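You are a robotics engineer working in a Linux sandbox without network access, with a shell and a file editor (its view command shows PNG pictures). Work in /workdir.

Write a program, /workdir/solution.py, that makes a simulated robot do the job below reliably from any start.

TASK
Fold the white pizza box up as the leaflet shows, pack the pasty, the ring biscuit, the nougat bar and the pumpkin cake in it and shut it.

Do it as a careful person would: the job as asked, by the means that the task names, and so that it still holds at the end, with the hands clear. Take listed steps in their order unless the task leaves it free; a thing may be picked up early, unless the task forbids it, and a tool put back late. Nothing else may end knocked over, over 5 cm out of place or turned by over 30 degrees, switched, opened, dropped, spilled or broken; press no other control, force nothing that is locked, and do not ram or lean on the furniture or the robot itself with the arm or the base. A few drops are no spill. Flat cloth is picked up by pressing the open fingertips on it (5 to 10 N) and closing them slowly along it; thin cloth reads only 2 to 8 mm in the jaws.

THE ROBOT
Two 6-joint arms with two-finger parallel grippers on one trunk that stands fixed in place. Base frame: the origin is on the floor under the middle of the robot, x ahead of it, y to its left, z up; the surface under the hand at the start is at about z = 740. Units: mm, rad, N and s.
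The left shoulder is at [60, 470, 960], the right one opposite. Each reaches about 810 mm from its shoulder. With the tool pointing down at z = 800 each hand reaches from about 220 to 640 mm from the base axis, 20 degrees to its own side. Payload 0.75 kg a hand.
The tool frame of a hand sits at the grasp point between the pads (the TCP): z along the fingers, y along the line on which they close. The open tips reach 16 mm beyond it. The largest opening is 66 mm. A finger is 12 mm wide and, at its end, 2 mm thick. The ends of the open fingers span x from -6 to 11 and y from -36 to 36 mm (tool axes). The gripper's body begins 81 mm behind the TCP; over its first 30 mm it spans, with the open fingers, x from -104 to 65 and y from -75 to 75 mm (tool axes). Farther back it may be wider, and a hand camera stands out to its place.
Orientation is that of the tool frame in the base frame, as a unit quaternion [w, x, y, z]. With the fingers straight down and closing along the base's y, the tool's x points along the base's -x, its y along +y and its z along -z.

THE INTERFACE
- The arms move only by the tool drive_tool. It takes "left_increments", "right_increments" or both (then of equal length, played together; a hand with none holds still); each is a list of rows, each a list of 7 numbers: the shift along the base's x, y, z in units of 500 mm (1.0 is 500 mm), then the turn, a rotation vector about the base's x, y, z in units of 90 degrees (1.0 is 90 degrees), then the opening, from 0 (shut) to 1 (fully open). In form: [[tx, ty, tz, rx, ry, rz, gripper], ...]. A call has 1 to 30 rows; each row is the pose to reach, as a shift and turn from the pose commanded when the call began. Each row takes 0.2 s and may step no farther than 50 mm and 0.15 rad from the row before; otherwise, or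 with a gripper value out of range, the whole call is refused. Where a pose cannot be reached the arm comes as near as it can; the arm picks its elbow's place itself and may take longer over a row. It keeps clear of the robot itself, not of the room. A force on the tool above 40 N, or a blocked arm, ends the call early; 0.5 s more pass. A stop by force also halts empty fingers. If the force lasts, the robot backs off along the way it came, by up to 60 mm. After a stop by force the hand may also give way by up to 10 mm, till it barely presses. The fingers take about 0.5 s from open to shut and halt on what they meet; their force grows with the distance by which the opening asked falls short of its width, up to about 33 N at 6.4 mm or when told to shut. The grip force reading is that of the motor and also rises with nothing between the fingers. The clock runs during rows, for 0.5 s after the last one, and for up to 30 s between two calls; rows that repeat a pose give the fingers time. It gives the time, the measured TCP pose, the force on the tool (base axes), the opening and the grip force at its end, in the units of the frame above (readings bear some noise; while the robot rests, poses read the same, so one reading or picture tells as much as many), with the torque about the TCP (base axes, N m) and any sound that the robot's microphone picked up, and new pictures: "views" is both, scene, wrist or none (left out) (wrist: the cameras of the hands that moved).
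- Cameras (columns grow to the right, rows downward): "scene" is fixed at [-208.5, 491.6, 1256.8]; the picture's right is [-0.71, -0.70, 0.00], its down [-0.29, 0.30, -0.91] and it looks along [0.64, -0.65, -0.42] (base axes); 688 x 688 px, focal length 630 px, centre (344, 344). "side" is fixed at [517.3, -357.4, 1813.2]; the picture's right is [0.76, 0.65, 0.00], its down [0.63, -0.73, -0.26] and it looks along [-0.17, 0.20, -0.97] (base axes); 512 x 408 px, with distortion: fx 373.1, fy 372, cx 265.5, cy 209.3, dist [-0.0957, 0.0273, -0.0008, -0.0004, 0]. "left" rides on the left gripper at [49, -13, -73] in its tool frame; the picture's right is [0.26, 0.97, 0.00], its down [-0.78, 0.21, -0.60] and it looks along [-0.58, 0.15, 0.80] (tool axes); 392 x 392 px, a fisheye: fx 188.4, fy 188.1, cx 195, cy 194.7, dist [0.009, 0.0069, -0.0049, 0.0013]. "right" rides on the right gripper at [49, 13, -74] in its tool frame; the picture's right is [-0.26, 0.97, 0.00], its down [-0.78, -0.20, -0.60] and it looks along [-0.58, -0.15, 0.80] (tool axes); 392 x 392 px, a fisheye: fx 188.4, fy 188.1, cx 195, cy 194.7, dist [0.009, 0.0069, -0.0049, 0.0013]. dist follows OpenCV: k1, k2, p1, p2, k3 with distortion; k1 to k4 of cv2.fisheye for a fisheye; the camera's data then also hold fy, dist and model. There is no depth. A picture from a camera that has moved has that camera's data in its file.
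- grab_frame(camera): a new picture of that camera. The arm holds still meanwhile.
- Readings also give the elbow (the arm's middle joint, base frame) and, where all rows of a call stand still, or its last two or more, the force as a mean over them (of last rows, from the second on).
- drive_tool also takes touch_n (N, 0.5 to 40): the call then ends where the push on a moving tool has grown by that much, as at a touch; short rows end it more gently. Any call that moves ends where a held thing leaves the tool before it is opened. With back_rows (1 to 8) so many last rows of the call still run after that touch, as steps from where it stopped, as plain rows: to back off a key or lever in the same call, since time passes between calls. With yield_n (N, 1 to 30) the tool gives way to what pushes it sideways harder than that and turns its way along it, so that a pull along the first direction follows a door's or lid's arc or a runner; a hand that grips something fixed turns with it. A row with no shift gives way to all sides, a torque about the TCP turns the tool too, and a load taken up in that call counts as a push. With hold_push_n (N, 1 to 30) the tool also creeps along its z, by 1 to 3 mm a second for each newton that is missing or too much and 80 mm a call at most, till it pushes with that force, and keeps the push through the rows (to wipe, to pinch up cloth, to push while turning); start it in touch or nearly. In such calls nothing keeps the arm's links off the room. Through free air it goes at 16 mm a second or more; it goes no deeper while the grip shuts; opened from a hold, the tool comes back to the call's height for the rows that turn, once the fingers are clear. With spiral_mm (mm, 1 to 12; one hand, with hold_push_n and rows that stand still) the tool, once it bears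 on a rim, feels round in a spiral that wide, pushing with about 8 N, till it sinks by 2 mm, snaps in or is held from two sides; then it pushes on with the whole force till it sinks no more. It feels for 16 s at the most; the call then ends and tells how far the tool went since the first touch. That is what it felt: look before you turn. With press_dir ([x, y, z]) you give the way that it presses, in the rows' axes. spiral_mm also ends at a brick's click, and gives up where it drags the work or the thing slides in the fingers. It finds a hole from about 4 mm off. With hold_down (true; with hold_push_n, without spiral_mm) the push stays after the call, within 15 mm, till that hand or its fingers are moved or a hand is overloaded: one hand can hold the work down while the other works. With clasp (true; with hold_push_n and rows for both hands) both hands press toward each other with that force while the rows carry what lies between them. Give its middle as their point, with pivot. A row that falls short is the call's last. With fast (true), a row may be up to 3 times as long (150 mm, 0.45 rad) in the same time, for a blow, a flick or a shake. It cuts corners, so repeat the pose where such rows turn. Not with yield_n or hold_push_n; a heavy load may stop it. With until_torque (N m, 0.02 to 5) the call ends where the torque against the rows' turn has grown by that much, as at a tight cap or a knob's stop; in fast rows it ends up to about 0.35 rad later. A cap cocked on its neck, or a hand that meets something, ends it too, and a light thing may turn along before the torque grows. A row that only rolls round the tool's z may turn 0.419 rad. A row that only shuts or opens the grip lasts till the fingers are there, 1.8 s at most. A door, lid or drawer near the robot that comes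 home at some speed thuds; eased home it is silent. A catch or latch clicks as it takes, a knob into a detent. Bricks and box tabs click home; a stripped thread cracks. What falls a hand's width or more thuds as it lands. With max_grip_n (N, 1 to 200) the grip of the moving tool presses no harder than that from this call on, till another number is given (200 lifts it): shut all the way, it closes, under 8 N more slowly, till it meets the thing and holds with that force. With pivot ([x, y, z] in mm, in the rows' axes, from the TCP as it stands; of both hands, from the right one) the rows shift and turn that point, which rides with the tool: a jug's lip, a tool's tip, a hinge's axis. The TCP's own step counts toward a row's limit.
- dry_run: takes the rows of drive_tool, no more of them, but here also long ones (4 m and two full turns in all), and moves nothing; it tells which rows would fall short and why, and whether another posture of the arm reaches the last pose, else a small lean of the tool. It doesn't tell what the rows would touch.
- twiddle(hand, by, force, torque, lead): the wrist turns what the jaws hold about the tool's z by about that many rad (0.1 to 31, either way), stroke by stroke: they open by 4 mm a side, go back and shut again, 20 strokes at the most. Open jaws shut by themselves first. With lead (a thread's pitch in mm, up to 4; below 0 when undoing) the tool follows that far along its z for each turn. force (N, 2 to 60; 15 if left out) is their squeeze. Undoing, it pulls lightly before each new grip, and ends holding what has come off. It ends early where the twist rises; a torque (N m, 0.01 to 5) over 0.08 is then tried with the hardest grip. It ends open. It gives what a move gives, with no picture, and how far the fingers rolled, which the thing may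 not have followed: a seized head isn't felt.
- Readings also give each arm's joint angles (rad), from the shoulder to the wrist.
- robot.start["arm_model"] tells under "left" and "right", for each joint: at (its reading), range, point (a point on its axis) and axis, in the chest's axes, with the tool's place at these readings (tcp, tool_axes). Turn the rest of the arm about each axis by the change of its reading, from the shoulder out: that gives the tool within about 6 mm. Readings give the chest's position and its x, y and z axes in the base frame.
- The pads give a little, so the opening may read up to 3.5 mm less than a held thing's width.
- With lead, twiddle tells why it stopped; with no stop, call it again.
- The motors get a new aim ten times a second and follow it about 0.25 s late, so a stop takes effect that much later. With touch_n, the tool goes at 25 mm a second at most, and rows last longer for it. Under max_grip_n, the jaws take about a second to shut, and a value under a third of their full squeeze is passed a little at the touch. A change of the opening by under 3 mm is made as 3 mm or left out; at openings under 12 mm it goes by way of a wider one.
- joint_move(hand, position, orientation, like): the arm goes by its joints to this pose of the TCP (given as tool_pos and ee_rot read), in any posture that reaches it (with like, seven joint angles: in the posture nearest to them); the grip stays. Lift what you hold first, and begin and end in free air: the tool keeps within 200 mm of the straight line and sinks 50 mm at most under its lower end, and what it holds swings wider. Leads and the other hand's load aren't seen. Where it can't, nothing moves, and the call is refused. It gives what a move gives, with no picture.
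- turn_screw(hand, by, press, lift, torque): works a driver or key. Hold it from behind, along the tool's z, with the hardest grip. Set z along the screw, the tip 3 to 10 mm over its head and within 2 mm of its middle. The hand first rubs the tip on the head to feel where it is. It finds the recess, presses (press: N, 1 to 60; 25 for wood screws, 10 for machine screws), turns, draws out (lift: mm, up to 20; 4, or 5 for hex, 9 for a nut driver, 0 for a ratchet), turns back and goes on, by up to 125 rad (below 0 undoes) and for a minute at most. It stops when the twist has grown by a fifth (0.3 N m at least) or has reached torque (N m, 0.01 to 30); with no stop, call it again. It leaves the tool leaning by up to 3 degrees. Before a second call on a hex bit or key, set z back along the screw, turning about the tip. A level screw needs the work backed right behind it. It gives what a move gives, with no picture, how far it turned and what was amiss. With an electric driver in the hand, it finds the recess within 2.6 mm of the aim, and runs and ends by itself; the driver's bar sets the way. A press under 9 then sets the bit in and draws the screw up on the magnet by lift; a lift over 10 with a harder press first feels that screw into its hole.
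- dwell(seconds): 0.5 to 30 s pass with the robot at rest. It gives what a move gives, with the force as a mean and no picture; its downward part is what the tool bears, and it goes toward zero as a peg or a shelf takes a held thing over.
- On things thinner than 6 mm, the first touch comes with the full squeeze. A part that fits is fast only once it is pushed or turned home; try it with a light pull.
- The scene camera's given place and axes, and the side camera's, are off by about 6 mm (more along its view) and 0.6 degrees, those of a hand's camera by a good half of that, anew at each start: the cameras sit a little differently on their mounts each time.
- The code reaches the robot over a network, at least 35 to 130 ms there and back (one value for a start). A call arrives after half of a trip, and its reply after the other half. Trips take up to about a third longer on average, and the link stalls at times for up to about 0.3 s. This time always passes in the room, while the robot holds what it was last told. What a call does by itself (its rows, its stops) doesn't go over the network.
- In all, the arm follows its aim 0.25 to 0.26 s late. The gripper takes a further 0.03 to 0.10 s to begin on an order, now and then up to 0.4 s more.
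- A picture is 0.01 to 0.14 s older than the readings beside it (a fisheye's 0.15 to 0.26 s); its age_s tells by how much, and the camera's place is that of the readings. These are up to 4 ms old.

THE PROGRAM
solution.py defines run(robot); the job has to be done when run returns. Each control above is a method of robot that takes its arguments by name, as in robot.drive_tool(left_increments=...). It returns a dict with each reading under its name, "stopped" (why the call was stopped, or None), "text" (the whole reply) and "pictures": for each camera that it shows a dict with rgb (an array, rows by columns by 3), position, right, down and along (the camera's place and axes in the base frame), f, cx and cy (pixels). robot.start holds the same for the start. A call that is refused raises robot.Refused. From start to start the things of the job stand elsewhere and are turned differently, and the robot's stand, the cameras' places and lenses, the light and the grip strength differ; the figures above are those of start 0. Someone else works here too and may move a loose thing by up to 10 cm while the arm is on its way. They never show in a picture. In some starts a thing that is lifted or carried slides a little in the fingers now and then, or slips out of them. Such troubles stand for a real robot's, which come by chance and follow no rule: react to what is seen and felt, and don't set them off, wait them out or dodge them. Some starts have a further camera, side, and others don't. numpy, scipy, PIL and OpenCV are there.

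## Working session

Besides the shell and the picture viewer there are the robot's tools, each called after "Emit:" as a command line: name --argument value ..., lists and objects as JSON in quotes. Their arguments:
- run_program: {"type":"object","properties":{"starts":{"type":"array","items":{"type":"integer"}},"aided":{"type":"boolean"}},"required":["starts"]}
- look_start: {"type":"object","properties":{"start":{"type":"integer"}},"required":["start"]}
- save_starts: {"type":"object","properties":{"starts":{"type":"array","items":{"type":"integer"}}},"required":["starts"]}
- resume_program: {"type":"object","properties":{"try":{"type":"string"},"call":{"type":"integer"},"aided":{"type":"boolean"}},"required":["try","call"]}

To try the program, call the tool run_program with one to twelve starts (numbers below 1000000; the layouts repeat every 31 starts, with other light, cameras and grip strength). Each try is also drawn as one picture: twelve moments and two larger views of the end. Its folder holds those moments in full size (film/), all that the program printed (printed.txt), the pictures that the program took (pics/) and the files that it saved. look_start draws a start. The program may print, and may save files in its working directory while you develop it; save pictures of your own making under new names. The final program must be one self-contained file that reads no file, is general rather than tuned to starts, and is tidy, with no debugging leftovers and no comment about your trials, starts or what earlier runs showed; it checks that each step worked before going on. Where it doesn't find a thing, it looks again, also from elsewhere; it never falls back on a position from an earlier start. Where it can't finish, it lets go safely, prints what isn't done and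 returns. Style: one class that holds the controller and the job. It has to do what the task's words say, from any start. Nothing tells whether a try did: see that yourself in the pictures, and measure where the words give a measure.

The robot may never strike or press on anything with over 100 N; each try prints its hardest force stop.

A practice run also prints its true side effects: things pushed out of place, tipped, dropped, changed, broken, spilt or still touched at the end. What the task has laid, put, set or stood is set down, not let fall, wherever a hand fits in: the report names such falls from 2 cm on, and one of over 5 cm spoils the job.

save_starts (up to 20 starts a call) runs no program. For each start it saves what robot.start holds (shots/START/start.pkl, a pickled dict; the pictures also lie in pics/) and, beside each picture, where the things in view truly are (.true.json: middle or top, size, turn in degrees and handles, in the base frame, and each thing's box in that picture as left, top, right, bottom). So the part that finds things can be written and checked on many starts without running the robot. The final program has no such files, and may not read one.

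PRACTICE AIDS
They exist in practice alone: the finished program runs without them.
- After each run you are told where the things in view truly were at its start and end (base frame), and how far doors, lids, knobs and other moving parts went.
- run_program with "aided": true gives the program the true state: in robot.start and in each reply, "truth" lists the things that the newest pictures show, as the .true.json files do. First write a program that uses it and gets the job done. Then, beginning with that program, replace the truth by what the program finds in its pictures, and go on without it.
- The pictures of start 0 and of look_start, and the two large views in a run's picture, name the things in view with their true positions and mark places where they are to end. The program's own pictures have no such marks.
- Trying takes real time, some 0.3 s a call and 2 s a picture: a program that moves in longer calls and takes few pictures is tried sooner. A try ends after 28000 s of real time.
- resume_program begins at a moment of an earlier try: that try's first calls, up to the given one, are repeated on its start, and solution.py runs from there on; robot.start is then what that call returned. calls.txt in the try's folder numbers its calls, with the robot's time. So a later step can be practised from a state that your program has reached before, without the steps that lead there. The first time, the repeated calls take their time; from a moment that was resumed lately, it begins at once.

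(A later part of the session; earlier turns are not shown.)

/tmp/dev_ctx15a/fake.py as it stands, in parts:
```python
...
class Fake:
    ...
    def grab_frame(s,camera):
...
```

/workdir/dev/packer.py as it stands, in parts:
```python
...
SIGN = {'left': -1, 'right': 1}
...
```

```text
truly, at the start (base frame, mm): white pizza box middle [389.0, -174.0, 741.0], turned 174.0 degrees; pasty middle [442.0, 247.0, 754.0], turned 84.0 degrees; white pizza box inside top [389.0, -175.0, 742.0], turned 174.0 degrees; ring biscuit middle [516.0, 222.0, 753.0], turned 80.0 degrees; nougat bar middle [586.0, 228.0, 753.0], turned 77.0 degrees; pumpkin cake middle [641.0, 209.0, 754.0], turned 82.0 degrees; white pizza box front wall middle [401.0, -53.0, 741.0], turned to -0.0 degrees (shut 90.0, open 0.0); white pizza box wall top middle [404.0, -25.0, 741.0], turned to -0.0 degrees (shut 90.0, open 0.0); white pizza box right front ear middle [286.0, -40.0, 741.0], turned to -0.0 degrees (shut 90.0, open 0.0); white pizza box inner wall middle [407.0, 2.0, 741.0], turned to -0.0 degrees (shut 90.0, open 0.0); white pizza box right side middle [273.0, -162.0, 741.0], turned to 0.0 degrees (shut 90.0, open 0.0); white pizza box left front ear middle [517.0, -64.0, 741.0], turned to -0.0 degrees (shut 90.0, open 0.0); white pizza box left side middle [505.0, -186.0, 741.0], turned to 0.0 degrees (shut 90.0, open 0.0); white pizza box back wall middle [377.0, -294.0, 741.0], turned to -0.0 degrees (shut 90.0, open 0.0); white pizza box right back ear middle [261.0, -282.0, 741.0], turned to 0.0 degrees (shut 90.0, open 0.0); white pizza box left back ear middle [492.0, -305.0, 741.0], turned to 0.0 degrees (shut 90.0, open 0.0)
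truly, at the end (base frame, mm): white pizza box middle [404.0, -191.0, 741.0], turned -175.0 degrees; pasty middle [441.0, -226.0, 753.0], turned 93.0 degrees; white pizza box inside top [404.0, -192.0, 742.0], turned -175.0 degrees; ring biscuit middle [372.0, -153.0, 751.0], turned 16.0 degrees; nougat bar middle [370.0, -232.0, 751.0], turned 95.0 degrees; pumpkin cake middle [436.0, -150.0, 752.0], turned 95.0 degrees; white pizza box right back ear middle [348.0, -289.0, 766.0], turned to 90.0 degrees (shut 90.0, open 0.0); white pizza box back wall middle [412.0, -287.0, 767.0], turned to 87.5 degrees (shut 90.0, open 0.0); white pizza box lid middle [404.0, -197.0, 793.0], turned to 91.5 degrees (shut 90.0, open 0.0); white pizza box right lid wing middle [317.0, -201.0, 773.0], turned to 90.4 degrees (shut 90.0, open 0.0); white pizza box right side middle [313.0, -199.0, 767.0], turned to 90.1 degrees (shut 90.0, open 0.0); white pizza box left back ear middle [475.0, -278.0, 766.0], turned to 90.0 degrees (shut 90.0, open 0.0); white pizza box left lid wing middle [489.0, -186.0, 773.0], turned to 94.7 degrees (shut 90.0, open 0.0); white pizza box left side middle [495.0, -183.0, 767.0], turned to 90.2 degrees (shut 90.0, open 0.0); white pizza box wall top middle [396.0, -98.0, 792.0], turned to 92.3 degrees (shut 90.0, open 0.0); white pizza box lid flap middle [397.0, -105.0, 774.0], turned to 88.1 degrees (shut 90.0, open 0.0)
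truly, parts that move: white pizza box front wall turns from 90 (shut) to 0 (open) degrees: -0 at the start, -0.1 to 90.5 on the way, 89.5 at the end; white pizza box wall top turns from 90 (shut) to 0 (open) degrees: -0 at the start, -0 to 148.1 on the way, 92.3 at the end; white pizza box right front ear turns from 90 (shut) to 0 (open) degrees: -0 at the start, -9.4 to 151.5 on the way, 89.6 at the end; white pizza box inner wall turns from 90 (shut) to 0 (open) degrees: -0 at the start, -0 to 106.1 on the way, 86.9 at the end; white pizza box right side turns from 90 (shut) to 0 (open) degrees: 0 at the start, 0 to 140.4 on the way, 90.1 at the end; white pizza box left front ear turns from 90 (shut) to 0 (open) degrees: -0 at the start, -11 to 148.6 on the way, 89.6 at the end; white pizza box left side turns from 90 (shut) to 0 (open) degrees: 0 at the start, 0 to 141.2 on the way, 90.2 at the end; white pizza box back wall turns from 90 (shut) to 0 (open) degrees: -0 at the start, -2.8 to 90.9 on the way, 87.5 at the end
The box is folded, packed and shut.

start 1009: the program ran to its end; ended at 2253 s after 989 calls; force stops 0; side effects: none; picture: runs/100_start1009/film.png
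truly, at the start (base frame, mm): white pizza box middle [353.0, -249.0, 741.0], turned 173.0 degrees; pasty middle [558.0, 237.0, 754.0], turned -66.0 degrees; white pizza box inside top [353.0, -251.0, 742.0], turned 173.0 degrees; ring biscuit middle [482.0, 222.0, 753.0], turned -70.0 degrees; nougat bar middle [424.0, 182.0, 753.0], turned -73.0 degrees; pumpkin cake middle [366.0, 171.0, 754.0], turned -68.0 degrees; white pizza box wall top middle [371.0, -101.0, 741.0], turned to -0.0 degrees (shut 90.0, open 0.0); white pizza box front wall middle [368.0, -129.0, 741.0], turned to -0.0 degrees (shut 90.0, open 0.0); white pizza box inner wall middle [374.0, -74.0, 741.0], turned to 0.0 degrees (shut 90.0, open 0.0); white pizza box right front ear middle [252.0, -114.0, 741.0], turned to -0.0 degrees (shut 90.0, open 0.0); white pizza box left front ear middle [483.0, -142.0, 741.0], turned to -0.0 degrees (shut 90.0, open 0.0); white pizza box right side middle [237.0, -235.0, 741.0], turned to 0.0 degrees (shut 90.0, open 0.0); white pizza box left side middle [469.0, -263.0, 741.0], turned to 0.0 degrees (shut 90.0, open 0.0); box leaflet middle [616.0, -167.0, 873.0], turned -99.0 degrees; baking sheet middle [465.0, 203.0, 744.0], turned -70.0 degrees; white pizza box back wall middle [339.0, -369.0, 741.0], turned to -0.0 degrees (shut 90.0, open 0.0)
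truly, at the end (base frame, mm): white pizza box middle [347.0, -73.0, 741.0], turned -170.0 degrees; pasty middle [390.0, -102.0, 752.0], turned -84.0 degrees; white pizza box inside top [347.0, -75.0, 742.0], turned -170.0 degrees; ring biscuit middle [314.0, -42.0, 751.0], turned -105.0 degrees; nougat bar middle [319.0, -122.0, 751.0], turned -80.0 degrees; pumpkin cake middle [378.0, -33.0, 752.0], turned -79.0 degrees; white pizza box right back ear middle [299.0, -174.0, 767.0], turned to 92.2 degrees (shut 90.0, open 0.0); white pizza box back wall middle [363.0, -169.0, 767.0], turned to 87.8 degrees (shut 90.0, open 0.0); white pizza box left back ear middle [425.0, -153.0, 767.0], turned to 92.9 degrees (shut 90.0, open 0.0); baking sheet middle [465.0, 203.0, 744.0], turned -70.0 degrees; white pizza box lid middle [348.0, -80.0, 794.0], turned to 90.8 degrees (shut 90.0, open 0.0); white pizza box right lid wing middle [261.0, -90.0, 774.0], turned to 89.7 degrees (shut 90.0, open 0.0); white pizza box right side middle [256.0, -89.0, 767.0], turned to 89.5 degrees (shut 90.0, open 0.0); box leaflet middle [616.0, -167.0, 873.0], turned -99.0 degrees; white pizza box left lid wing middle [432.0, -61.0, 774.0], turned to 93.6 degrees (shut 90.0, open 0.0); white pizza box left side middle [437.0, -58.0, 767.0], turned to 89.5 degrees (shut 90.0, open 0.0)
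truly, parts that move: white pizza box wall top turns from 90 (shut) to 0 (open) degrees: -0 at the start, -0 to 145.6 on the way, 89.4 at the end; white pizza box front wall turns from 90 (shut) to 0 (open) degrees: -0 at the start, -0.1 to 90.8 on the way, 89.4 at the end; white pizza box inner wall turns from 90 (shut) to 0 (open) degrees: 0 at the start, 0 to 106 on the way, 89.7 at the end; white pizza box right front ear turns from 90 (shut) to 0 (open) degrees: -0 at the start, -4.1 to 153.1 on the way, 89.6 at the end; white pizza box left front ear turns from 90 (shut) to 0 (open) degrees: -0 at the start, -4.8 to 145.2 on the way, 89.6 at the end; white pizza box right side turns from 90 (shut) to 0 (open) degrees: 0 at the start, 0 to 137.8 on the way, 89.5 at the end; white pizza box left side turns from 90 (shut) to 0 (open) degrees: 0 at the start, 0 to 138.5 on the way, 89.5 at the end; white pizza box back wall turns from 90 (shut) to 0 (open) degrees: -0 at the start, -2.7 to 90.7 on the way, 87.8 at the end
The box is folded, packed and shut.

start 1010: the program ran to its end; ended at 2202 s after 965 calls; force stops 0; side effects: none; picture: runs/100_start1010/film.png
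truly, at the start (base frame, mm): white pizza box middle [378.0, -218.0, 741.0], turned 161.0 degrees; pasty middle [593.0, 121.0, 754.0], turned -98.0 degrees; white pizza box inside top [378.0, -219.0, 742.0], turned 161.0 degrees; ring biscuit middle [521.0, 150.0, 753.0], turned -102.0 degrees; nougat bar middle [451.0, 147.0, 753.0], turned -105.0 degrees; pumpkin cake middle [396.0, 169.0, 754.0], turned -100.0 degrees; white pizza box right front ear middle [309.0, -64.0, 741.0], turned to -0.0 degrees (shut 90.0, open 0.0); white pizza box right side middle [268.0, -179.0, 741.0], turned to 0.0 degrees (shut 90.0, open 0.0); white pizza box front wall middle [418.0, -103.0, 741.0], turned to -0.0 degrees (shut 90.0, open 0.0); white pizza box wall top middle [428.0, -77.0, 741.0], turned to -0.0 degrees (shut 90.0, open 0.0); white pizza box inner wall middle [437.0, -51.0, 741.0], turned to 0.0 degrees (shut 90.0, open 0.0); baking sheet middle [497.0, 143.0, 744.0], turned -102.0 degrees; white pizza box left front ear middle [528.0, -141.0, 741.0], turned to -0.0 degrees (shut 90.0, open 0.0); white pizza box right back ear middle [228.0, -292.0, 741.0], turned to 0.0 degrees (shut 90.0, open 0.0); white pizza box left side middle [488.0, -256.0, 741.0], turned to 0.0 degrees (shut 90.0, open 0.0); white pizza box back wall middle [338.0, -332.0, 741.0], turned to -0.0 degrees (shut 90.0, open 0.0)
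truly, at the end (base frame, mm): white pizza box middle [331.0, -74.0, 741.0], turned -170.0 degrees; pasty middle [373.0, -108.0, 753.0], turned -80.0 degrees; white pizza box inside top [332.0, -76.0, 742.0], turned -170.0 degrees; ring biscuit middle [298.0, -41.0, 751.0], turned -142.0 degrees; nougat bar middle [304.0, -121.0, 751.0], turned -80.0 degrees; pumpkin cake middle [361.0, -34.0, 752.0], turned -79.0 degrees; white pizza box right back ear middle [285.0, -177.0, 767.0], turned to 90.6 degrees (shut 90.0, open 0.0); white pizza box back wall middle [349.0, -169.0, 767.0], turned to 87.9 degrees (shut 90.0, open 0.0); white pizza box left back ear middle [410.0, -153.0, 767.0], turned to 92.9 degrees (shut 90.0, open 0.0); white pizza box lid middle [332.0, -80.0, 793.0], turned to 91.3 degrees (shut 90.0, open 0.0); white pizza box right lid wing middle [246.0, -92.0, 773.0], turned to 89.7 degrees (shut 90.0, open 0.0); white pizza box right side middle [241.0, -91.0, 767.0], turned to 89.5 degrees (shut 90.0, open 0.0); baking sheet middle [494.0, 143.0, 744.0], turned -103.0 degrees; white pizza box left lid wing middle [416.0, -61.0, 773.0], turned to 93.5 degrees (shut 90.0, open 0.0); white pizza box left side middle [421.0, -58.0, 767.0], turned to 89.5 degrees (shut 90.0, open 0.0); white pizza box wall top middle [315.0, 17.0, 792.0], turned to 87.9 degrees (shut 90.0, open 0.0)
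truly, parts that move: white pizza box right front ear turns from 90 (shut) to 0 (open) degrees: -0 at the start, -7.2 to 150 on the way, 89.6 at the end; white pizza box right side turns from 90 (shut) to 0 (open) degrees: 0 at the start, 0 to 139.9 on the way, 89.5 at the end; white pizza box front wall turns from 90 (shut) to 0 (open) degrees: -0 at the start, -0.1 to 90.5 on the way, 89.4 at the end; white pizza box wall top turns from 90 (shut) to 0 (open) degrees: -0 at the start, -0 to 149.5 on the way, 87.9 at the end; white pizza box inner wall turns from 90 (shut) to 0 (open) degrees: 0 at the start, 0 to 106.8 on the way, 91.3 at the end; white pizza box left front ear turns from 90 (shut) to 0 (open) degrees: -0 at the start, -4.2 to 145.5 on the way, 89.6 at the end; white pizza box right back ear turns from 90 (shut) to 0 (open) degrees: 0 at the start, -7.2 to 153.1 on the way, 90.6 at the end; white pizza box left side turns from 90 (shut) to 0 (open) degrees: 0 at the start, 0 to 138.3 on the way, 89.5 at the end
The box is folded, packed and shut.

start 1011: the program ran to its end; ended at 2166 s after 941 calls; force stops 0; side effects: none; picture: runs/100_start1011/film.png
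truly, at the start (base frame, mm): white pizza box middle [435.0, -269.0, 741.0], turned 170.0 degrees; pasty middle [617.0, 112.0, 754.0], turned -71.0 degrees; white pizza box inside top [435.0, -271.0, 742.0], turned 170.0 degrees; ring biscuit middle [539.0, 103.0, 753.0], turned -75.0 degrees; nougat bar middle [479.0, 68.0, 753.0], turned -78.0 degrees; pumpkin cake middle [420.0, 63.0, 754.0], turned -73.0 degrees; white pizza box right side middle [320.0, -249.0, 741.0], turned to 0.0 degrees (shut 90.0, open 0.0); white pizza box right front ear middle [341.0, -129.0, 741.0], turned to -0.0 degrees (shut 90.0, open 0.0); white pizza box front wall middle [456.0, -150.0, 741.0], turned to -0.0 degrees (shut 90.0, open 0.0); white pizza box wall top middle [461.0, -122.0, 741.0], turned to -0.0 degrees (shut 90.0, open 0.0); white pizza box inner wall middle [466.0, -95.0, 741.0], turned to 0.0 degrees (shut 90.0, open 0.0); white pizza box right back ear middle [299.0, -367.0, 741.0], turned to 0.0 degrees (shut 90.0, open 0.0); white pizza box back wall middle [414.0, -388.0, 741.0], turned to -0.0 degrees (shut 90.0, open 0.0); white pizza box left side middle [550.0, -289.0, 741.0], turned to 0.0 degrees (shut 90.0, open 0.0); white pizza box left front ear middle [571.0, -169.0, 741.0], turned to -0.0 degrees (shut 90.0, open 0.0); white pizza box left back ear middle [529.0, -408.0, 741.0], turned to 0.0 degrees (shut 90.0, open 0.0)
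truly, at the end (base frame, mm): white pizza box middle [398.0, -186.0, 741.0], turned -173.0 degrees; pasty middle [438.0, -227.0, 752.0], turned -84.0 degrees; white pizza box inside top [399.0, -187.0, 742.0], turned -173.0 degrees; ring biscuit middle [367.0, -153.0, 751.0], turned -119.0 degrees; nougat bar middle [368.0, -233.0, 751.0], turned -84.0 degrees; pumpkin cake middle [429.0, -148.0, 752.0], turned -84.0 degrees; white pizza box right back ear middle [346.0, -285.0, 767.0], turned to 91.6 degrees (shut 90.0, open 0.0); white pizza box back wall middle [409.0, -282.0, 767.0], turned to 87.9 degrees (shut 90.0, open 0.0); white pizza box lid middle [399.0, -192.0, 793.0], turned to 91.2 degrees (shut 90.0, open 0.0); white pizza box right lid wing middle [312.0, -198.0, 773.0], turned to 89.9 degrees (shut 90.0, open 0.0); white pizza box right side middle [308.0, -196.0, 767.0], turned to 89.5 degrees (shut 90.0, open 0.0); white pizza box left back ear middle [472.0, -269.0, 767.0], turned to 93.1 degrees (shut 90.0, open 0.0); white pizza box left lid wing middle [484.0, -178.0, 773.0], turned to 95.1 degrees (shut 90.0, open 0.0); white pizza box left side middle [489.0, -176.0, 767.0], turned to 89.5 degrees (shut 90.0, open 0.0); white pizza box wall top middle [388.0, -93.0, 792.0], turned to 89.7 degrees (shut 90.0, open 0.0); white pizza box right front ear middle [326.0, -101.0, 767.0], turned to 89.6 degrees (shut 90.0, open 0.0)
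truly, parts that move: white pizza box right side turns from 90 (shut) to 0 (open) degrees: 0 at the start, 0 to 136.7 on the way, 89.5 at the end; white pizza box right front ear turns from 90 (shut) to 0 (open) degrees: -0 at the start, -2.2 to 150 on the way, 89.6 at the end; white pizza box front wall turns from 90 (shut) to 0 (open) degrees: -0 at the start, -0.1 to 90.5 on the way, 89.4 at the end; white pizza box wall top turns from 90 (shut) to 0 (open) degrees: -0 at the start, -0 to 149.7 on the way, 89.7 at the end; white pizza box inner wall turns from 90 (shut) to 0 (open) degrees: 0 at the start, 0 to 107.4 on the way, 89.5 at the end; white pizza box right back ear turns from 90 (shut) to 0 (open) degrees: 0 at the start, -2.1 to 154.8 on the way, 91.6 at the end; white pizza box back wall turns from 90 (shut) to 0 (open) degrees: -0 at the start, -2.7 to 90.7 on the way, 87.9 at the end; white pizza box left side turns from 90 (shut) to 0 (open) degrees: 0 at the start, 0 to 137.4 on the way, 89.5 at the end
The box is folded, packed and shut.
```

```bash
cd /workdir; cp solution.py /tmp/solution_v1.py; cp solution.py dev/solution_v1.txt; ls runs/100_start1002 runs/100_start1002/film; ls runs/100_start1002/pics | tail -30; sed -n 455,630p runs/100_start1002/calls.txt | cut -c1-150 | head -120
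```

```text
runs/100_start1002:
calls.txt
film
film.png
pics
printed.txt
solution.py

runs/100_start1002/film:
00_0s.png
01_42s.png
02_86s.png
03_167s.png
04_244s.png
05_343s.png
06_535s.png
07_741s.png
08_967s.png
09_1134s.png
10_1326s.png
11_1537s.png
569_right.json
569_right.png
572_right.json
572_right.png
574_right.json
574_right.png
577_right.json
577_right.png
579_right.json
579_right.png
609_right.json
609_right.png
611_right.json
611_right.png
613_right.json
613_right.png
616_right.json
616_right.png
618_right.json
618_right.png
646_right.json
646_right.png
648_right.json
648_right.png
650_right.json
650_right.png
653_right.json
653_right.png
655_right.json
655_right.png
455 1111.0 s drive_tool
456 1114.5 s dwell
457 1117.4 s drive_tool
458 1119.8 s drive_tool
459 1123.4 s drive_tool
460 1123.5 s grab_frame
461 1129.0 s drive_tool
462 1129.1 s grab_frame
463 1133.5 s drive_tool
464 1133.6 s grab_frame
465 1140.2 s drive_tool
466 1143.5 s drive_tool
467 1143.5 s grab_frame
468 1147.4 s drive_tool
469 1147.5 s grab_frame
470 1152.1 s drive_tool
471 1152.2 s grab_frame
472 1159.3 s drive_tool
473 1159.4 s grab_frame
474 1161.0 s drive_tool
475 1163.4 s drive_tool
476 1165.8 s drive_tool
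477 1167.7 s drive_tool
478 1169.7 s drive_tool
479 1172.7 s drive_tool
480 1172.9 s grab_frame
481 1177.5 s drive_tool
482 1177.6 s grab_frame
483 1184.5 s drive_tool
484 1185.8 s drive_tool
485 1185.9 s grab_frame
486 1188.1 s drive_tool
487 1189.4 s drive_tool
488 1190.6 s drive_tool
489 1191.9 s drive_tool
490 1193.7 s drive_tool
491 1198.1 s drive_tool
492 1204.7 s drive_tool
493 1209.3 s drive_tool
494 1210.8 s drive_tool
495 1212.0 s drive_tool
496 1213.2 s drive_tool
497 1214.6 s drive_tool
498 1216.2 s drive_tool
499 1217.6 s drive_tool
500 1218.8 s drive_tool
501 1220.0 s drive_tool
502 1221.1 s drive_tool
503 1222.6 s drive_tool
504 1224.2 s drive_tool
505 1225.9 s drive_tool
506 1226.9 s drive_tool
507 1227.9 s drive_tool
508 1231.2 s drive_tool
509 1232.0 s joint_move
510 1235.0 s drive_tool
511 1238.0 s drive_tool
512 1238.9 s joint_move
513 1245.5 s drive_tool
514 1250.1 s drive_tool
515 1253.8 s drive_tool
516 1253.9 s grab_frame
517 1259.3 s drive_tool
518 1259.4 s grab_frame
519 1264.0 s drive_tool
520 1264.1 s grab_frame
521 1270.8 s drive_tool
522 1274.0 s drive_tool
523 1274.1 s grab_frame
524 1283.7 s drive_tool
525 1283.9 s grab_frame
526 1286.1 s drive_tool
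527 1287.3 s drive_tool
528 1289.1 s drive_tool
529 1293.3 s drive_tool
530 1300.0 s drive_tool
531 1304.6 s drive_tool
532 1306.0 s drive_tool
533 1307.2 s drive_tool
534 1308.5 s drive_tool
535 1309.7 s drive_tool
536 1311.3 s drive_tool
537 1312.7 s drive_tool
538 1313.9 s drive_tool
539 1315.1 s drive_tool
540 1316.1 s drive_tool
541 1317.2 s drive_tool
542 1318.2 s drive_tool
543 1319.9 s drive_tool
544 1321.4 s drive_tool
545 1323.0 s drive_tool
546 1326.3 s drive_tool
547 1327.1 s joint_move
548 1330.2 s drive_tool
549 1333.2 s drive_tool
550 1334.0 s joint_move
551 1340.6 s drive_tool
552 1345.2 s drive_tool
553 1348.9 s drive_tool
554 1349.0 s grab_frame
555 1354.4 s drive_tool
556 1354.5 s grab_frame
557 1359.2 s drive_tool
558 1359.3 s grab_frame
559 1365.9 s drive_tool
560 1369.1 s drive_tool
561 1369.2 s grab_frame
562 1378.9 s drive_tool
563 1379.0 s grab_frame
564 1381.2 s drive_tool
565 1382.5 s drive_tool
566 1384.3 s drive_tool
567 1388.5 s drive_tool
568 1395.1 s drive_tool
569 1399.7 s drive_tool
570 1401.2 s drive_tool
571 1402.4 s drive_tool
572 1404.0 s drive_tool
573 1405.4 s drive_tool
574 1406.6 s drive_tool
```

View /workdir/runs/100_start1002/film.png

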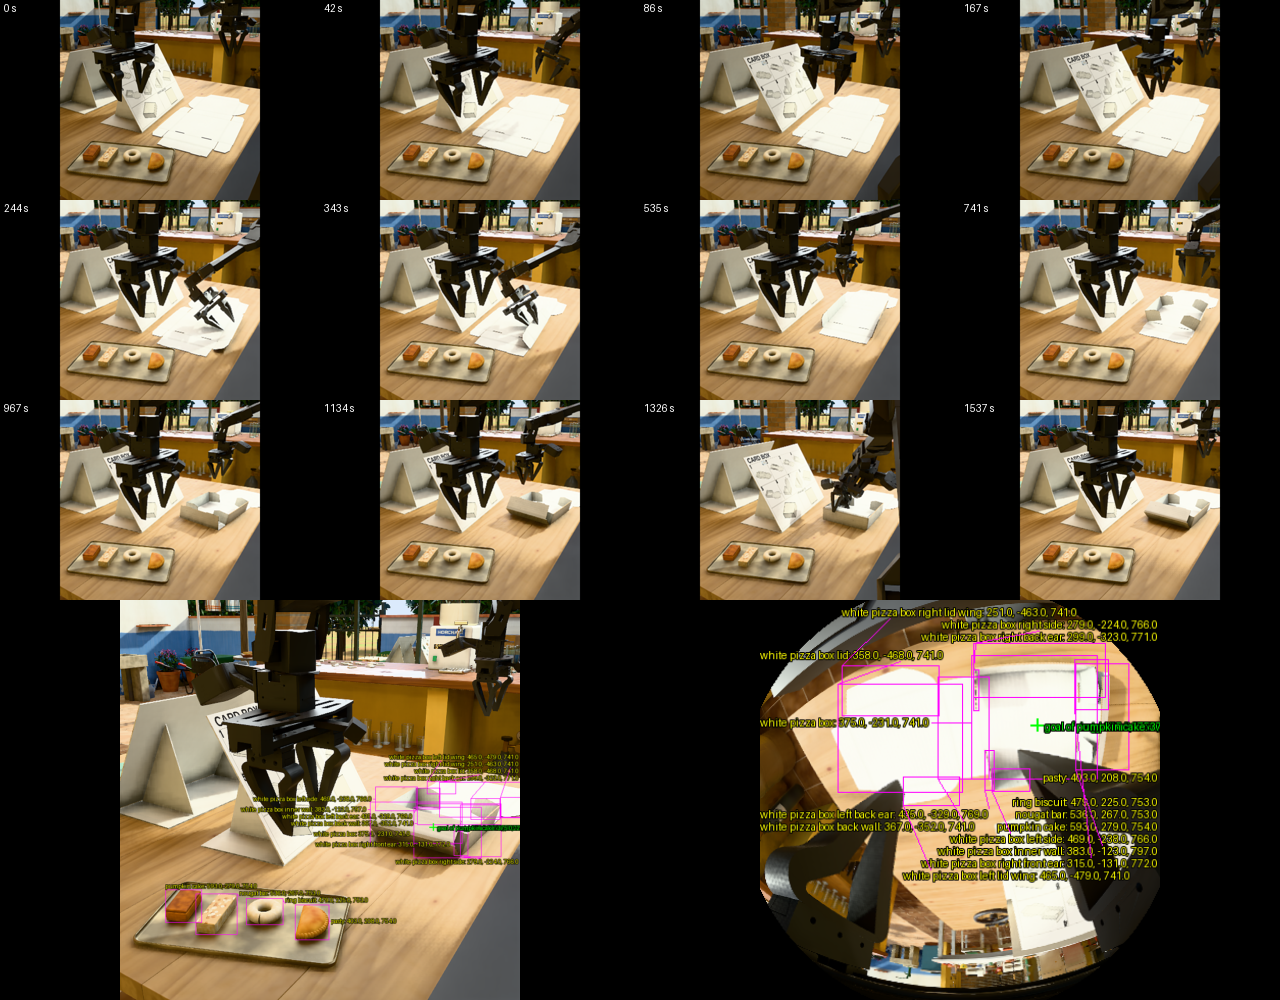

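View /workdir/runs/100_start1011/film.png

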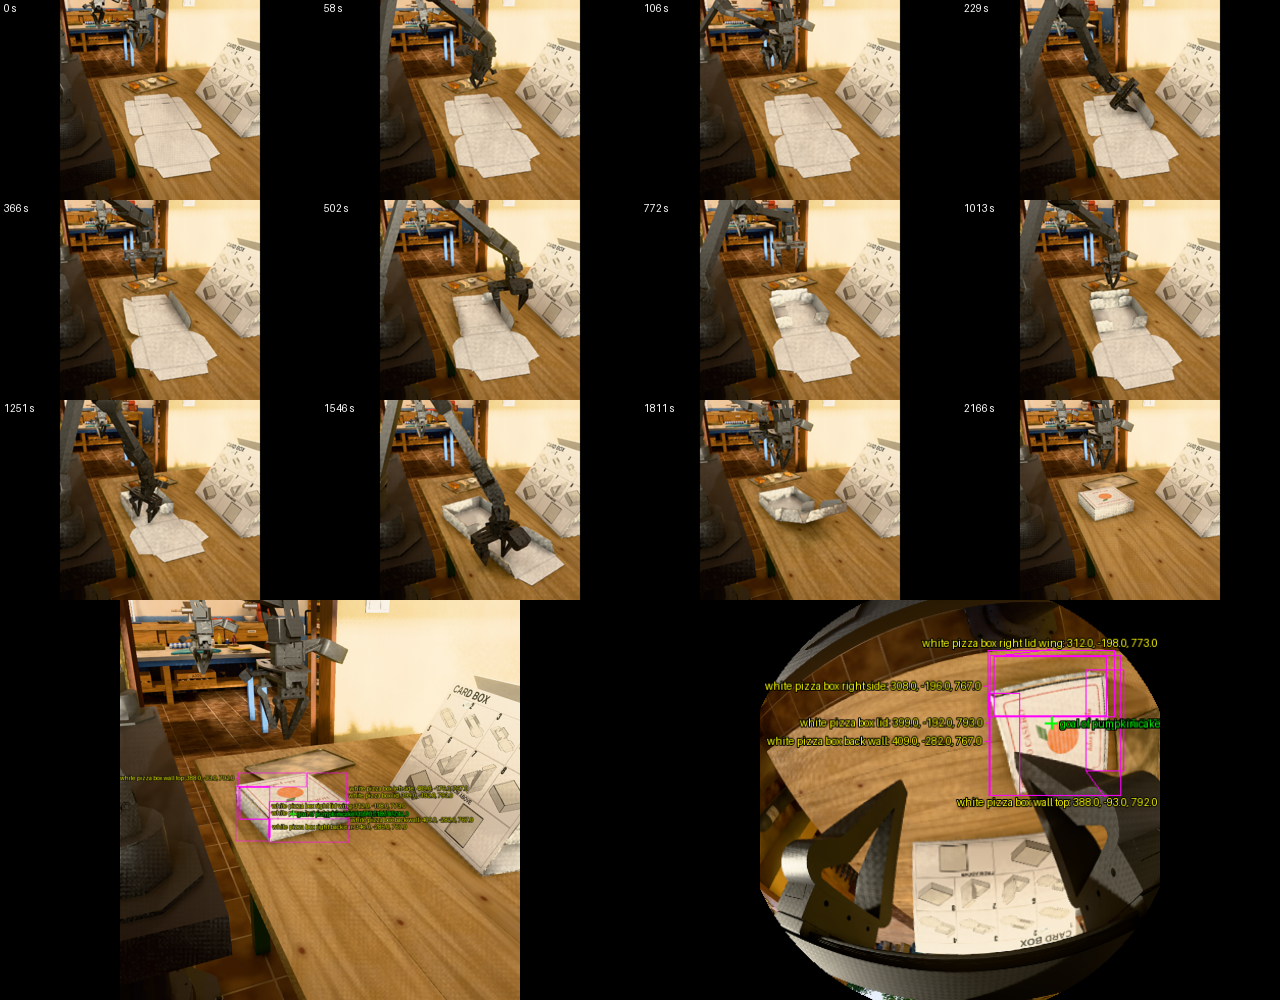

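```bash
cd /workdir; cat > solution.py <<'E'
import sys; sys.path.insert(0,'/workdir/dev')
from har import *
def run(robot):
    r=robot.start
    pickle.dump({k:v for k,v in r.items() if k!='pictures'},open('r.pkl','wb'))
    T={}
    for c in ('scene','left','right','side'):
        try:
            x=robot.grab_frame(camera=c)
            for t in x['truth']: T[t['name']]=t
        except Exception as e: print(c,'none')
    pickle.dump(T,open('T.pkl','wb'))
    for h in SIGN: print(h,r[h+'_tool_pos'],r[h+'_finger_gap'],r[h+'_force'],r[h+'_joint angles'])
    print({n[16:]:round(t['now']) for n,t in T.items() if 'now' in t})
E
sed -n 478,508p runs/100_start1002/calls.txt | tr '\n' ';'; ls runs/100_start1002/pics | grep png | tr '\n' ' ' | tail -c 900
```

```text
478 1169.7 s drive_tool;479 1172.7 s drive_tool;480 1172.9 s grab_frame;481 1177.5 s drive_tool;482 1177.6 s grab_frame;483 1184.5 s drive_tool;484 1185.8 s drive_tool;485 1185.9 s grab_frame;486 1188.1 s drive_tool;487 1189.4 s drive_tool;488 1190.6 s drive_tool;489 1191.9 s drive_tool;490 1193.7 s drive_tool;491 1198.1 s drive_tool;492 1204.7 s drive_tool;493 1209.3 s drive_tool;494 1210.8 s drive_tool;495 1212.0 s drive_tool;496 1213.2 s drive_tool;497 1214.6 s drive_tool;498 1216.2 s drive_tool;499 1217.6 s drive_tool;500 1218.8 s drive_tool;501 1220.0 s drive_tool;502 1221.1 s drive_tool;503 1222.6 s drive_tool;504 1224.2 s drive_tool;505 1225.9 s drive_tool;506 1226.9 s drive_tool;507 1227.9 s drive_tool;508 1231.2 s drive_tool;png 341_right.png 343_right.png 345_right.png 347_right.png 354_right.png 356_right.png 360_right.png 384_right.png 386_right.png 388_right.png 390_right.png 393_right.png 401_right.png 404_right.png 406_right.png 413_right.png 415_right.png 417_right.png 426_right.png 428_right.png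 430_right.png 432_right.png 434_right.png 442_right.png 445_right.png 447_right.png 456_right.png 458_right.png 461_right.png 472_right.png 474_right.png 476_right.png 479_right.png 481_right.png 493_right.png 495_right.png 497_right.png 500_right.png 502_right.png 511_right.png 513_right.png 516_right.png 519_right.png 521_right.png 523_right.png 525_right.png 532_right.png 534_right.png 537_right.png 569_right.png 572_right.png 574_right.png 577_right.png 579_right.png 609_right.png 611_right.png 613_right.png 616_right.png 618_right.png 646_right.png 648_right.png 650_right.png 653_right.png 655_right.png 
```

Emit:
resume_program --try "100_start1002" --call 506 --aided true

```text
start 1002: the program ran to its end; ended at 1227 s after 4 calls; force stops 0; side effects: bake box is still touched; bake box front is still touched; bake box inner is still touched; picture: runs/101_start1002/film.png
truly, at the start (base frame, mm): white pizza box middle [394.0, -94.0, 741.0], turned -175.0 degrees; pasty middle [403.0, 208.0, 754.0], turned 116.0 degrees; white pizza box inside top [394.0, -96.0, 742.0], turned -175.0 degrees; ring biscuit middle [479.0, 225.0, 753.0], turned 112.0 degrees; nougat bar middle [536.0, 267.0, 753.0], turned 109.0 degrees; pumpkin cake middle [593.0, 279.0, 754.0], turned 114.0 degrees; baking sheet middle [495.0, 244.0, 744.0], turned 112.0 degrees; white pizza box right front ear middle [268.0, 18.0, 741.0], turned to -0.0 degrees (shut 90.0, open 0.0); white pizza box right side middle [278.0, -104.0, 741.0], turned to 0.0 degrees (shut 90.0, open 0.0); white pizza box front wall middle [384.0, 26.0, 741.0], turned to -0.0 degrees (shut 90.0, open 0.0); white pizza box inner wall middle [380.0, 82.0, 741.0], turned to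 0.0 degrees (shut 90.0, open 0.0); white pizza box wall top middle [382.0, 54.0, 741.0], turned to -0.0 degrees (shut 90.0, open 0.0); white pizza box right back ear middle [288.0, -224.0, 741.0], turned to 0.0 degrees (shut 90.0, open 0.0); white pizza box back wall middle [404.0, -215.0, 741.0], turned to -0.0 degrees (shut 90.0, open 0.0); white pizza box left front ear middle [500.0, 37.0, 741.0], turned to -0.0 degrees (shut 90.0, open 0.0); white pizza box left side middle [510.0, -85.0, 741.0], turned to 0.0 degrees (shut 90.0, open 0.0)
truly, at the end (base frame, mm): white pizza box middle [390.0, -199.0, 741.0], turned 179.0 degrees; pasty middle [403.0, 208.0, 754.0], turned 116.0 degrees; white pizza box inside top [390.0, -201.0, 742.0], turned 179.0 degrees; ring biscuit middle [479.0, 225.0, 753.0], turned 112.0 degrees; nougat bar middle [536.0, 267.0, 753.0], turned 109.0 degrees; pumpkin cake middle [593.0, 279.0, 754.0], turned 114.0 degrees; white pizza box inner wall middle [391.0, -133.0, 786.0], turned to 29.4 degrees (shut 90.0, open 0.0); white pizza box front wall middle [391.0, -103.0, 767.0], turned to 90.0 degrees (shut 90.0, open 0.0); white pizza box wall top middle [391.0, -106.0, 792.0], turned to 76.1 degrees (shut 90.0, open 0.0); white pizza box left side middle [482.0, -201.0, 767.0], turned to 88.1 degrees (shut 90.0, open 0.0); white pizza box right side middle [299.0, -197.0, 767.0], turned to 91.7 degrees (shut 90.0, open 0.0); white pizza box left back ear middle [452.0, -294.0, 767.0], turned to 87.7 degrees (shut 90.0, open 0.0); white pizza box right back ear middle [325.0, -295.0, 766.0], turned to 81.1 degrees (shut 90.0, open 0.0); white pizza box back wall middle [387.0, -320.0, 741.0], turned to 0.0 degrees (shut 90.0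, open 0.0); box leaflet middle [669.0, -123.0, 873.0], turned -84.0 degrees; white pizza box lid middle [385.0, -437.0, 741.0], turned to -0.0 degrees (shut 90.0, open 0.0)
truly, parts that move: white pizza box right front ear turns from 90 (shut) to 0 (open) degrees: -0 at the start, -1.4 to 148 on the way, 109.2 at the end; white pizza box right side turns from 90 (shut) to 0 (open) degrees: 0 at the start, 0 to 134.4 on the way, 91.7 at the end; white pizza box front wall turns from 90 (shut) to 0 (open) degrees: -0 at the start, -0.1 to 90.9 on the way, 90 at the end; white pizza box inner wall turns from 90 (shut) to 0 (open) degrees: 0 at the start, 0 to 29.4 on the way, 29.4 at the end; white pizza box wall top turns from 90 (shut) to 0 (open) degrees: -0 at the start, -0 to 152.5 on the way, 76.1 at the end; white pizza box right back ear turns from 90 (shut) to 0 (open) degrees: 0 at the start, -1.4 to 140.5 on the way, 81.1 at the end; white pizza box back wall turns from 90 (shut) to 0 (open) degrees: -0 at the start, -0.2 to -0 on the way, 0 at the end; white pizza box left front ear turns from 90 (shut) to 0 (open) degrees: -0 at the start, -9.8 to 147.9 on the way, 95.7 at the end
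left [338.9, -105.6, 783.8] 42.9 [5.7, -17.6, 20.5] [1.107, 0.887, 0.0, 1.229, 0.098, 0.428, -2.096]
right [436.9, -126.1, 774.7] 55.8 [1.2, -1.3, 21.4] [0.487, 0.712, 0.0, 1.752, 1.288, 0.724, -0.562]
{'right front ear': 109, 'left front ear': 96, 'inner wall': 29, 'front wall': 90, 'wall top': 76, 'left side': 88, 'right side': 92, 'left back ear': 88, 'right back ear': 81, 'back wall': 0, 'lid': 0}
```

```bash
cd /workdir/runs/101_start1002; ls pics | tail -12; python - <<'E'
import cv2,glob,numpy as np
fs=sorted(glob.glob('pics/*.png'))[-4:];print(fs)
ims=[cv2.resize(cv2.imread(f),(640,640)) for f in fs]
while len(ims)<4: ims.append(ims[0]*0)
cv2.imwrite('/tmp/a.png',np.vstack([np.hstack(ims[:2]),np.hstack(ims[2:])]))
E
cd /workdir; for k in 366 357 398 377; do grep -A18 "== rolling" runs/099_start$k/full.txt | cut -c1-160 | grep -v "^check"; done
```

```text
561_scene.json
561_scene.png
562_left.json
562_left.png
563_right.json
563_right.png
564_side.json
564_side.png
['pics/561_scene.png', 'pics/562_left.png', 'pics/563_right.png', 'pics/564_side.png']
== rolling the inner wall over
loc 473 [0.3 1.1 0.2] 0.74
move [ 396. -265.] -6 [ 400. -196.] 0 right side
loc 484 [-0.3  0.5  0.1] 0.89
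down [-29.4 -43.9   1.7] [ 35.8 -43.7   0.4] g 65.2 0.2 F [ 7.  7. 15.] Ls83 Rs84 Lf86 Rf90 F44 A78 B1 box [ 402.1 -197. ] -1
held [-30.1 -44.4   3.2] [ 10.4 -44.4  43.6] g 57.2 0.0 F [ 1. -2. 22.] Ls83 Rs84 Lf100 Rf97 F88 A71 B1 box [ 401.9 -197. ] -1
-48 64 4 [-49.3  50.   69.2] [ 7.5 41.3 36.8] g 66.0 0.1 F [-1.  1.  3.] Ls84 Rs85 Lf101 Rf99 F88 A73 B2 box [ 401.9 -197. ] -1
-48 52 1 [-46.5  52.3  49.8] [10.6 43.9 17.9] g 66.0 0.0 F [ 2. -2.  4.] Ls90 Rs90 Lf101 Rf99 F88 A92 B4 box [ 401.9 -197. ] -1
-48 45 4 [-49.5  49.6  49.9] [ 7.4 41.2 17.5] g 66.0 0.1 F [-2.  4.  2.] Ls90 Rs90 Lf100 Rf99 F88 A93 B3 box [ 401.7 -197. ] -1
-47 39 3 [-48.5  49.5  43.8] [ 8.3 41.4 11.2] g 66.0 0.0 F [ 2. -3.  5.] Ls92 Rs91 Lf99 Rf98 F88 A96 B7 box [ 401.7 -197. ] -1
-45 33 8 [-46.7  49.6  41.7] [ 5.2 41.9 11.9] g 60.4 1.2 F [-1.  2.  9.] Ls92 Rs91 Lf98 Rf97 F88 A94 B12 box [ 401.7 -197. ] -1
-42 28 1 [-38.2  49.9  26.7] [ 7.  43.3  1.4] g 52.2 0.3 F [-2.  2. 14.] Ls90 Rs90 Lf90 Rf90 F88 A98 B30 box [ 401.7 -197. ] -1
-37 23 1 [-37.1  50.2  25.1] [ 3.  44.3  2.3] g 46.5 0.0 F [1. 0. 3.] Ls90 Rs90 Lf90 Rf90 F88 A98 B33 box [ 401.7 -197. ] -1
-30 19 1 [-30.   49.5  19.9] [ 1.4 44.9  2.2] g 36.4 2.0 F [ 4. -9. -1.] Ls90 Rs90 Lf90 Rf90 F89 A99 B45 box [ 401.7 -197. ] -1
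-25 16 1 [-24.9  49.   17.1] [ 1.3 45.1  2.2] g 30.4 1.4 F [  5. -11.  -2.] Ls90 Rs90 Lf90 Rf90 F89 A99 B54 box [ 401.7 -197. ] -1
STOP 507 row 2 (left hand): slip
-23 15 1 [-23.8  48.7  17.1] [ 1.3 45.3  2.8] g 29.1 1.9 F [ 3. -5. -0.] Ls90 Rs90 Lf90 Rf90 F89 A98 B56 box [ 400.1 -196.2] -1
== rolling the inner wall over
loc 455 [-0.6 -0.  -0.1] 0.84
move [ 401. -265.] -6 [ 400. -196.] -0 right side
loc 466 [ 0.2 -0.4 -0.1] 0.75
down [-25.9 -44.9   2. ] [ 39.1 -44.5   0.9] g 65.0 0.0 F [ 4.  3. 15.] Ls80 Rs81 Lf85 Rf88 F42 A72 B0 box [ 401.9 -195.3] 0
held [-27.4 -45.3   2.9] [ 11.  -45.6  41.6] g 54.6 0.1 F [ 2.  1. 20.] Ls81 Rs81 Lf103 Rf102 F88 A70 B0 box [ 401.7 -195.3] 0
-48 64 1 [-50.3  49.6  66.3] [ 6.6 40.8 34. ] g 66.0 0.1 F [-2.  0.  4.] Ls83 Rs83 Lf106 Rf106 F88 A75 B2 box [ 401.3 -195.3] 0
-48 52 4 [-51.3  49.1  57.8] [ 5.2 40.1 24.9] g 66.0 0.1 F [ 1. -4.  4.] Ls86 Rs87 Lf109 Rf108 F89 A83 B4 box [ 401.3 -195.3] 0
-48 45 1 [-48.2  50.   47. ] [ 8.7 41.6 14.6] g 66.0 0.1 F [ 1. -3.  8.] Ls92 Rs92 Lf106 Rf107 F89 A93 B6 box [ 401.3 -195.3] 0
-47 39 7 [-49.5  49.3  46.8] [ 7.1 40.5 14.1] g 66.0 0.1 F [-1.  0.  6.] Ls92 Rs92 Lf106 Rf107 F89 A93 B6 box [ 401.3 -195.3] 0
-45 33 12 [-48.5  49.2  45.3] [ 3.5 41.3 14.3] g 61.0 3.7 F [ 2. -4. 15.] Ls92 Rs92 Lf106 Rf106 F89 A90 B12 box [ 401.3 -195.3] 0
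STOP 486 row 2 (left hand): slip
-42 28 2 [-40.2  49.8  32.6] [ 7.8 43.7  5.3] g 55.6 5.2 F [-4.  4. 20.] Ls86 Rs92 Lf94 Rf103 F91 A54 B69 box [ 400.9 -195.5] -1
-37 23 5 [-38.6  49.8  29.3] [ 0.9 44.2  6.7] g 45.9 5.4 F [-3.  2. 11.] Ls86 Rs92 Lf94 Rf101 F91 A52 B76 box [ 400.7 -195.1] -1
-30 19 3 [-31.7  49.1  23.6] [ 1.3 44.8  5.1] g 38.1 4.2 F [  3. -10.   6.] Ls86 Rs92 Lf92 Rf97 F91 A47 B93 box [ 400.7 -195.1] -1
STOP 491 row 2 (left hand): slip
-25 16 1 [-24.6  49.6  17.1] [ 3.  45.9  1.6] g 31.9 0.0 F [ 2. -5.  5.] Ls89 Rs89 Lf90 Rf90 F88 A86 B69 box [ 400.7 -194.9] -1
== rolling the inner wall over
loc 433 [-0.3 -0.2  0. ] 0.79
move [ 403. -267.] -6 [ 400. -196.] -0 right side
loc 444 [ 0.5  0.1 -0.1] 0.95
down [-27.4 -45.1   1.7] [ 37.7 -45.3   0.5] g 65.1 0.0 F [10.  8. 16.] Ls84 Rs83 Lf87 Rf88 F45 A76 B1 box [ 400.2 -198.1] -1
held [-28.6 -45.2   2.6] [ 11.3 -45.4  42.4] g 56.3 0.1 F [ 0. -2. 22.] Ls84 Rs83 Lf95 Rf98 F86 A72 B1 box [ 400.2 -198.1] -1
-48 64 4 [-47.7  46.7  69.1] [ 9.2 38.2 36.5] g 66.1 0.1 F [ 1. -2.  3.] Ls85 Rs84 Lf97 Rf100 F87 A74 B2 box [ 400.  -198.1] -1
-48 52 1 [-43.7  49.1  48. ] [13.5 40.9 15.9] g 66.1 0.0 F [0. 1. 4.] Ls91 Rs91 Lf96 Rf100 F87 A96 B5 box [ 400.  -198.1] -1
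-48 45 1 [-46.7  47.5  47.4] [10.3 39.2 15. ] g 66.1 0.1 F [-4.  8.  3.] Ls91 Rs91 Lf96 Rf100 F87 A96 B4 box [ 400.  -198.1] -1
-47 39 5 [-47.4  46.8  45.6] [ 9.4 38.4 13. ] g 66.1 0.1 F [ 0. -0.  6.] Ls91 Rs92 Lf96 Rf100 F87 A96 B7 box [ 400.  -198.1] -1
-45 33 10 [-46.4  47.   43. ] [ 4.4 39.7 12.9] g 59.5 2.9 F [ 3. -6. 10.] Ls91 Rs92 Lf95 Rf99 F87 A93 B14 box [ 400.  -198.1] -1
-42 28 1 [-39.7  47.2  30.1] [ 7.3 40.8  3. ] g 54.6 2.8 F [ 4. -5.  8.] Ls88 Rs92 Lf89 Rf96 F87 A73 B54 box [ 400.  -197.9] -1
-37 23 1 [-36.9  47.2  26.1] [ 2.5 41.9  3.4] g 45.8 1.1 F [ 2. -5.  4.] Ls88 Rs92 Lf90 Rf96 F88 A68 B66 box [ 399.1 -197.1] -1
-30 19 1 [-29.6  48.3  20.3] [ 2.3 43.8  2. ] g 37.1 0.0 F [ 4. -9. -0.] Ls90 Rs90 Lf90 Rf90 F88 A94 B52 box [ 399.1 -197.1] -1
-25 16 1 [-24.8  48.4  17.3] [ 2.  44.6  1.9] g 31.1 0.5 F [  4. -10.  -2.] Ls90 Rs90 Lf90 Rf90 F89 A97 B56 box [ 399.1 -197.1] -1
-23 15 1 [-23.8  48.3  17.2] [ 1.5 44.8  2.6] g 29.4 2.9 F [  6. -12.   0.] Ls90 Rs90 Lf90 Rf90 F89 A98 B56 box [ 398.9 -197.1] -1
STOP 470 row 5 (left hand): slip
== rolling the inner wall over
loc 429 [-0.4  0.4 -0.2] 0.80
move [ 409. -301.] -12 [ 400. -196.] -0 right side
loc 440 [-0.5  0.7 -0. ] 0.91
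down [-26.6 -44.8   2.4] [ 38.7 -44.8   1.3] g 65.3 0.0 F [ 3.  4. 12.] Ls81 Rs81 Lf84 Rf87 F42 A71 B-0 box [ 400.2 -195.5] 0
held [-27.3 -45.    3.1] [ 12.5 -45.1  43.1] g 56.4 0.2 F [ 2.  0. 20.] Ls81 Rs81 Lf98 Rf98 F85 A69 B-0 box [ 399.2 -196.5] 0
-48 64 6 [-47.3  48.7  70.5] [ 9.5 40.3 38. ] g 66.0 0.1 F [ 2. -2.  3.] Ls82 Rs82 Lf101 Rf101 F86 A73 B2 box [ 399.2 -196.6] 0
-48 52 1 [-42.4  50.9  46.4] [15.  42.9 14.9] g 66.0 0.1 F [ 1. -1.  6.] Ls92 Rs92 Lf100 Rf102 F86 A95 B7 box [ 399.2 -196.6] 0
-48 45 1 [-47.5  47.9  47.2] [ 9.6 39.5 15.3] g 66.0 0.2 F [-4.  8.  2.] Ls91 Rs91 Lf97 Rf101 F86 A96 B5 box [ 399.2 -196.6] 0
-47 39 5 [-48.2  47.5  45.6] [ 8.6 39.  12.9] g 66.0 0.1 F [ 1. -0.  4.] Ls91 Rs92 Lf97 Rf101 F86 A96 B6 box [ 399.2 -196.6] 0
-45 33 10 [-46.3  47.7  43.1] [ 4.7 40.1 13.2] g 59.6 2.2 F [ 3. -3. 11.] Ls91 Rs92 Lf97 Rf100 F86 A92 B14 box [ 399.2 -196.6] 0
STOP 457 row 2 (left hand): slip
-42 28 1 [-37.6  49.4  26.6] [ 7.8 43.1  1.3] g 52.4 0.0 F [ 5. -6. 10.] Ls87 Rs92 Lf91 Rf97 F89 A66 B66 box [ 398.9 -196.1] 0
-37 23 1 [-34.7  49.4  23.3] [ 5.2 44.2  1.4] g 45.8 2.3 F [ 2. -1.  5.] Ls87 Rs92 Lf92 Rf96 F90 A64 B74 box [ 398.3 -195.6] -1
-30 19 1 [-29.2  50.7  18.6] [ 2.2 46.4  1.3] g 36.1 0.1 F [ 4. -9.  1.] Ls89 Rs89 Lf90 Rf90 F88 A91 B56 box [ 398.3 -195.6] -1
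-25 16 1 [-25.1  50.7  15.8] [ 1.7 47.4  1. ] g 30.8 0.3 F [ 1. -5. -0.] Ls90 Rs90 Lf90 Rf90 F89 A96 B57 box [ 398.2 -195.6] -1
-23 15 1 [-23.9  50.6  15.3] [ 1.3 47.4  1.2] g 29.0 3.6 F [  4. -12.   1.] Ls90 Rs90 Lf90 Rf90 F89 A97 B58 box [ 398.2 -195.6] -1
```

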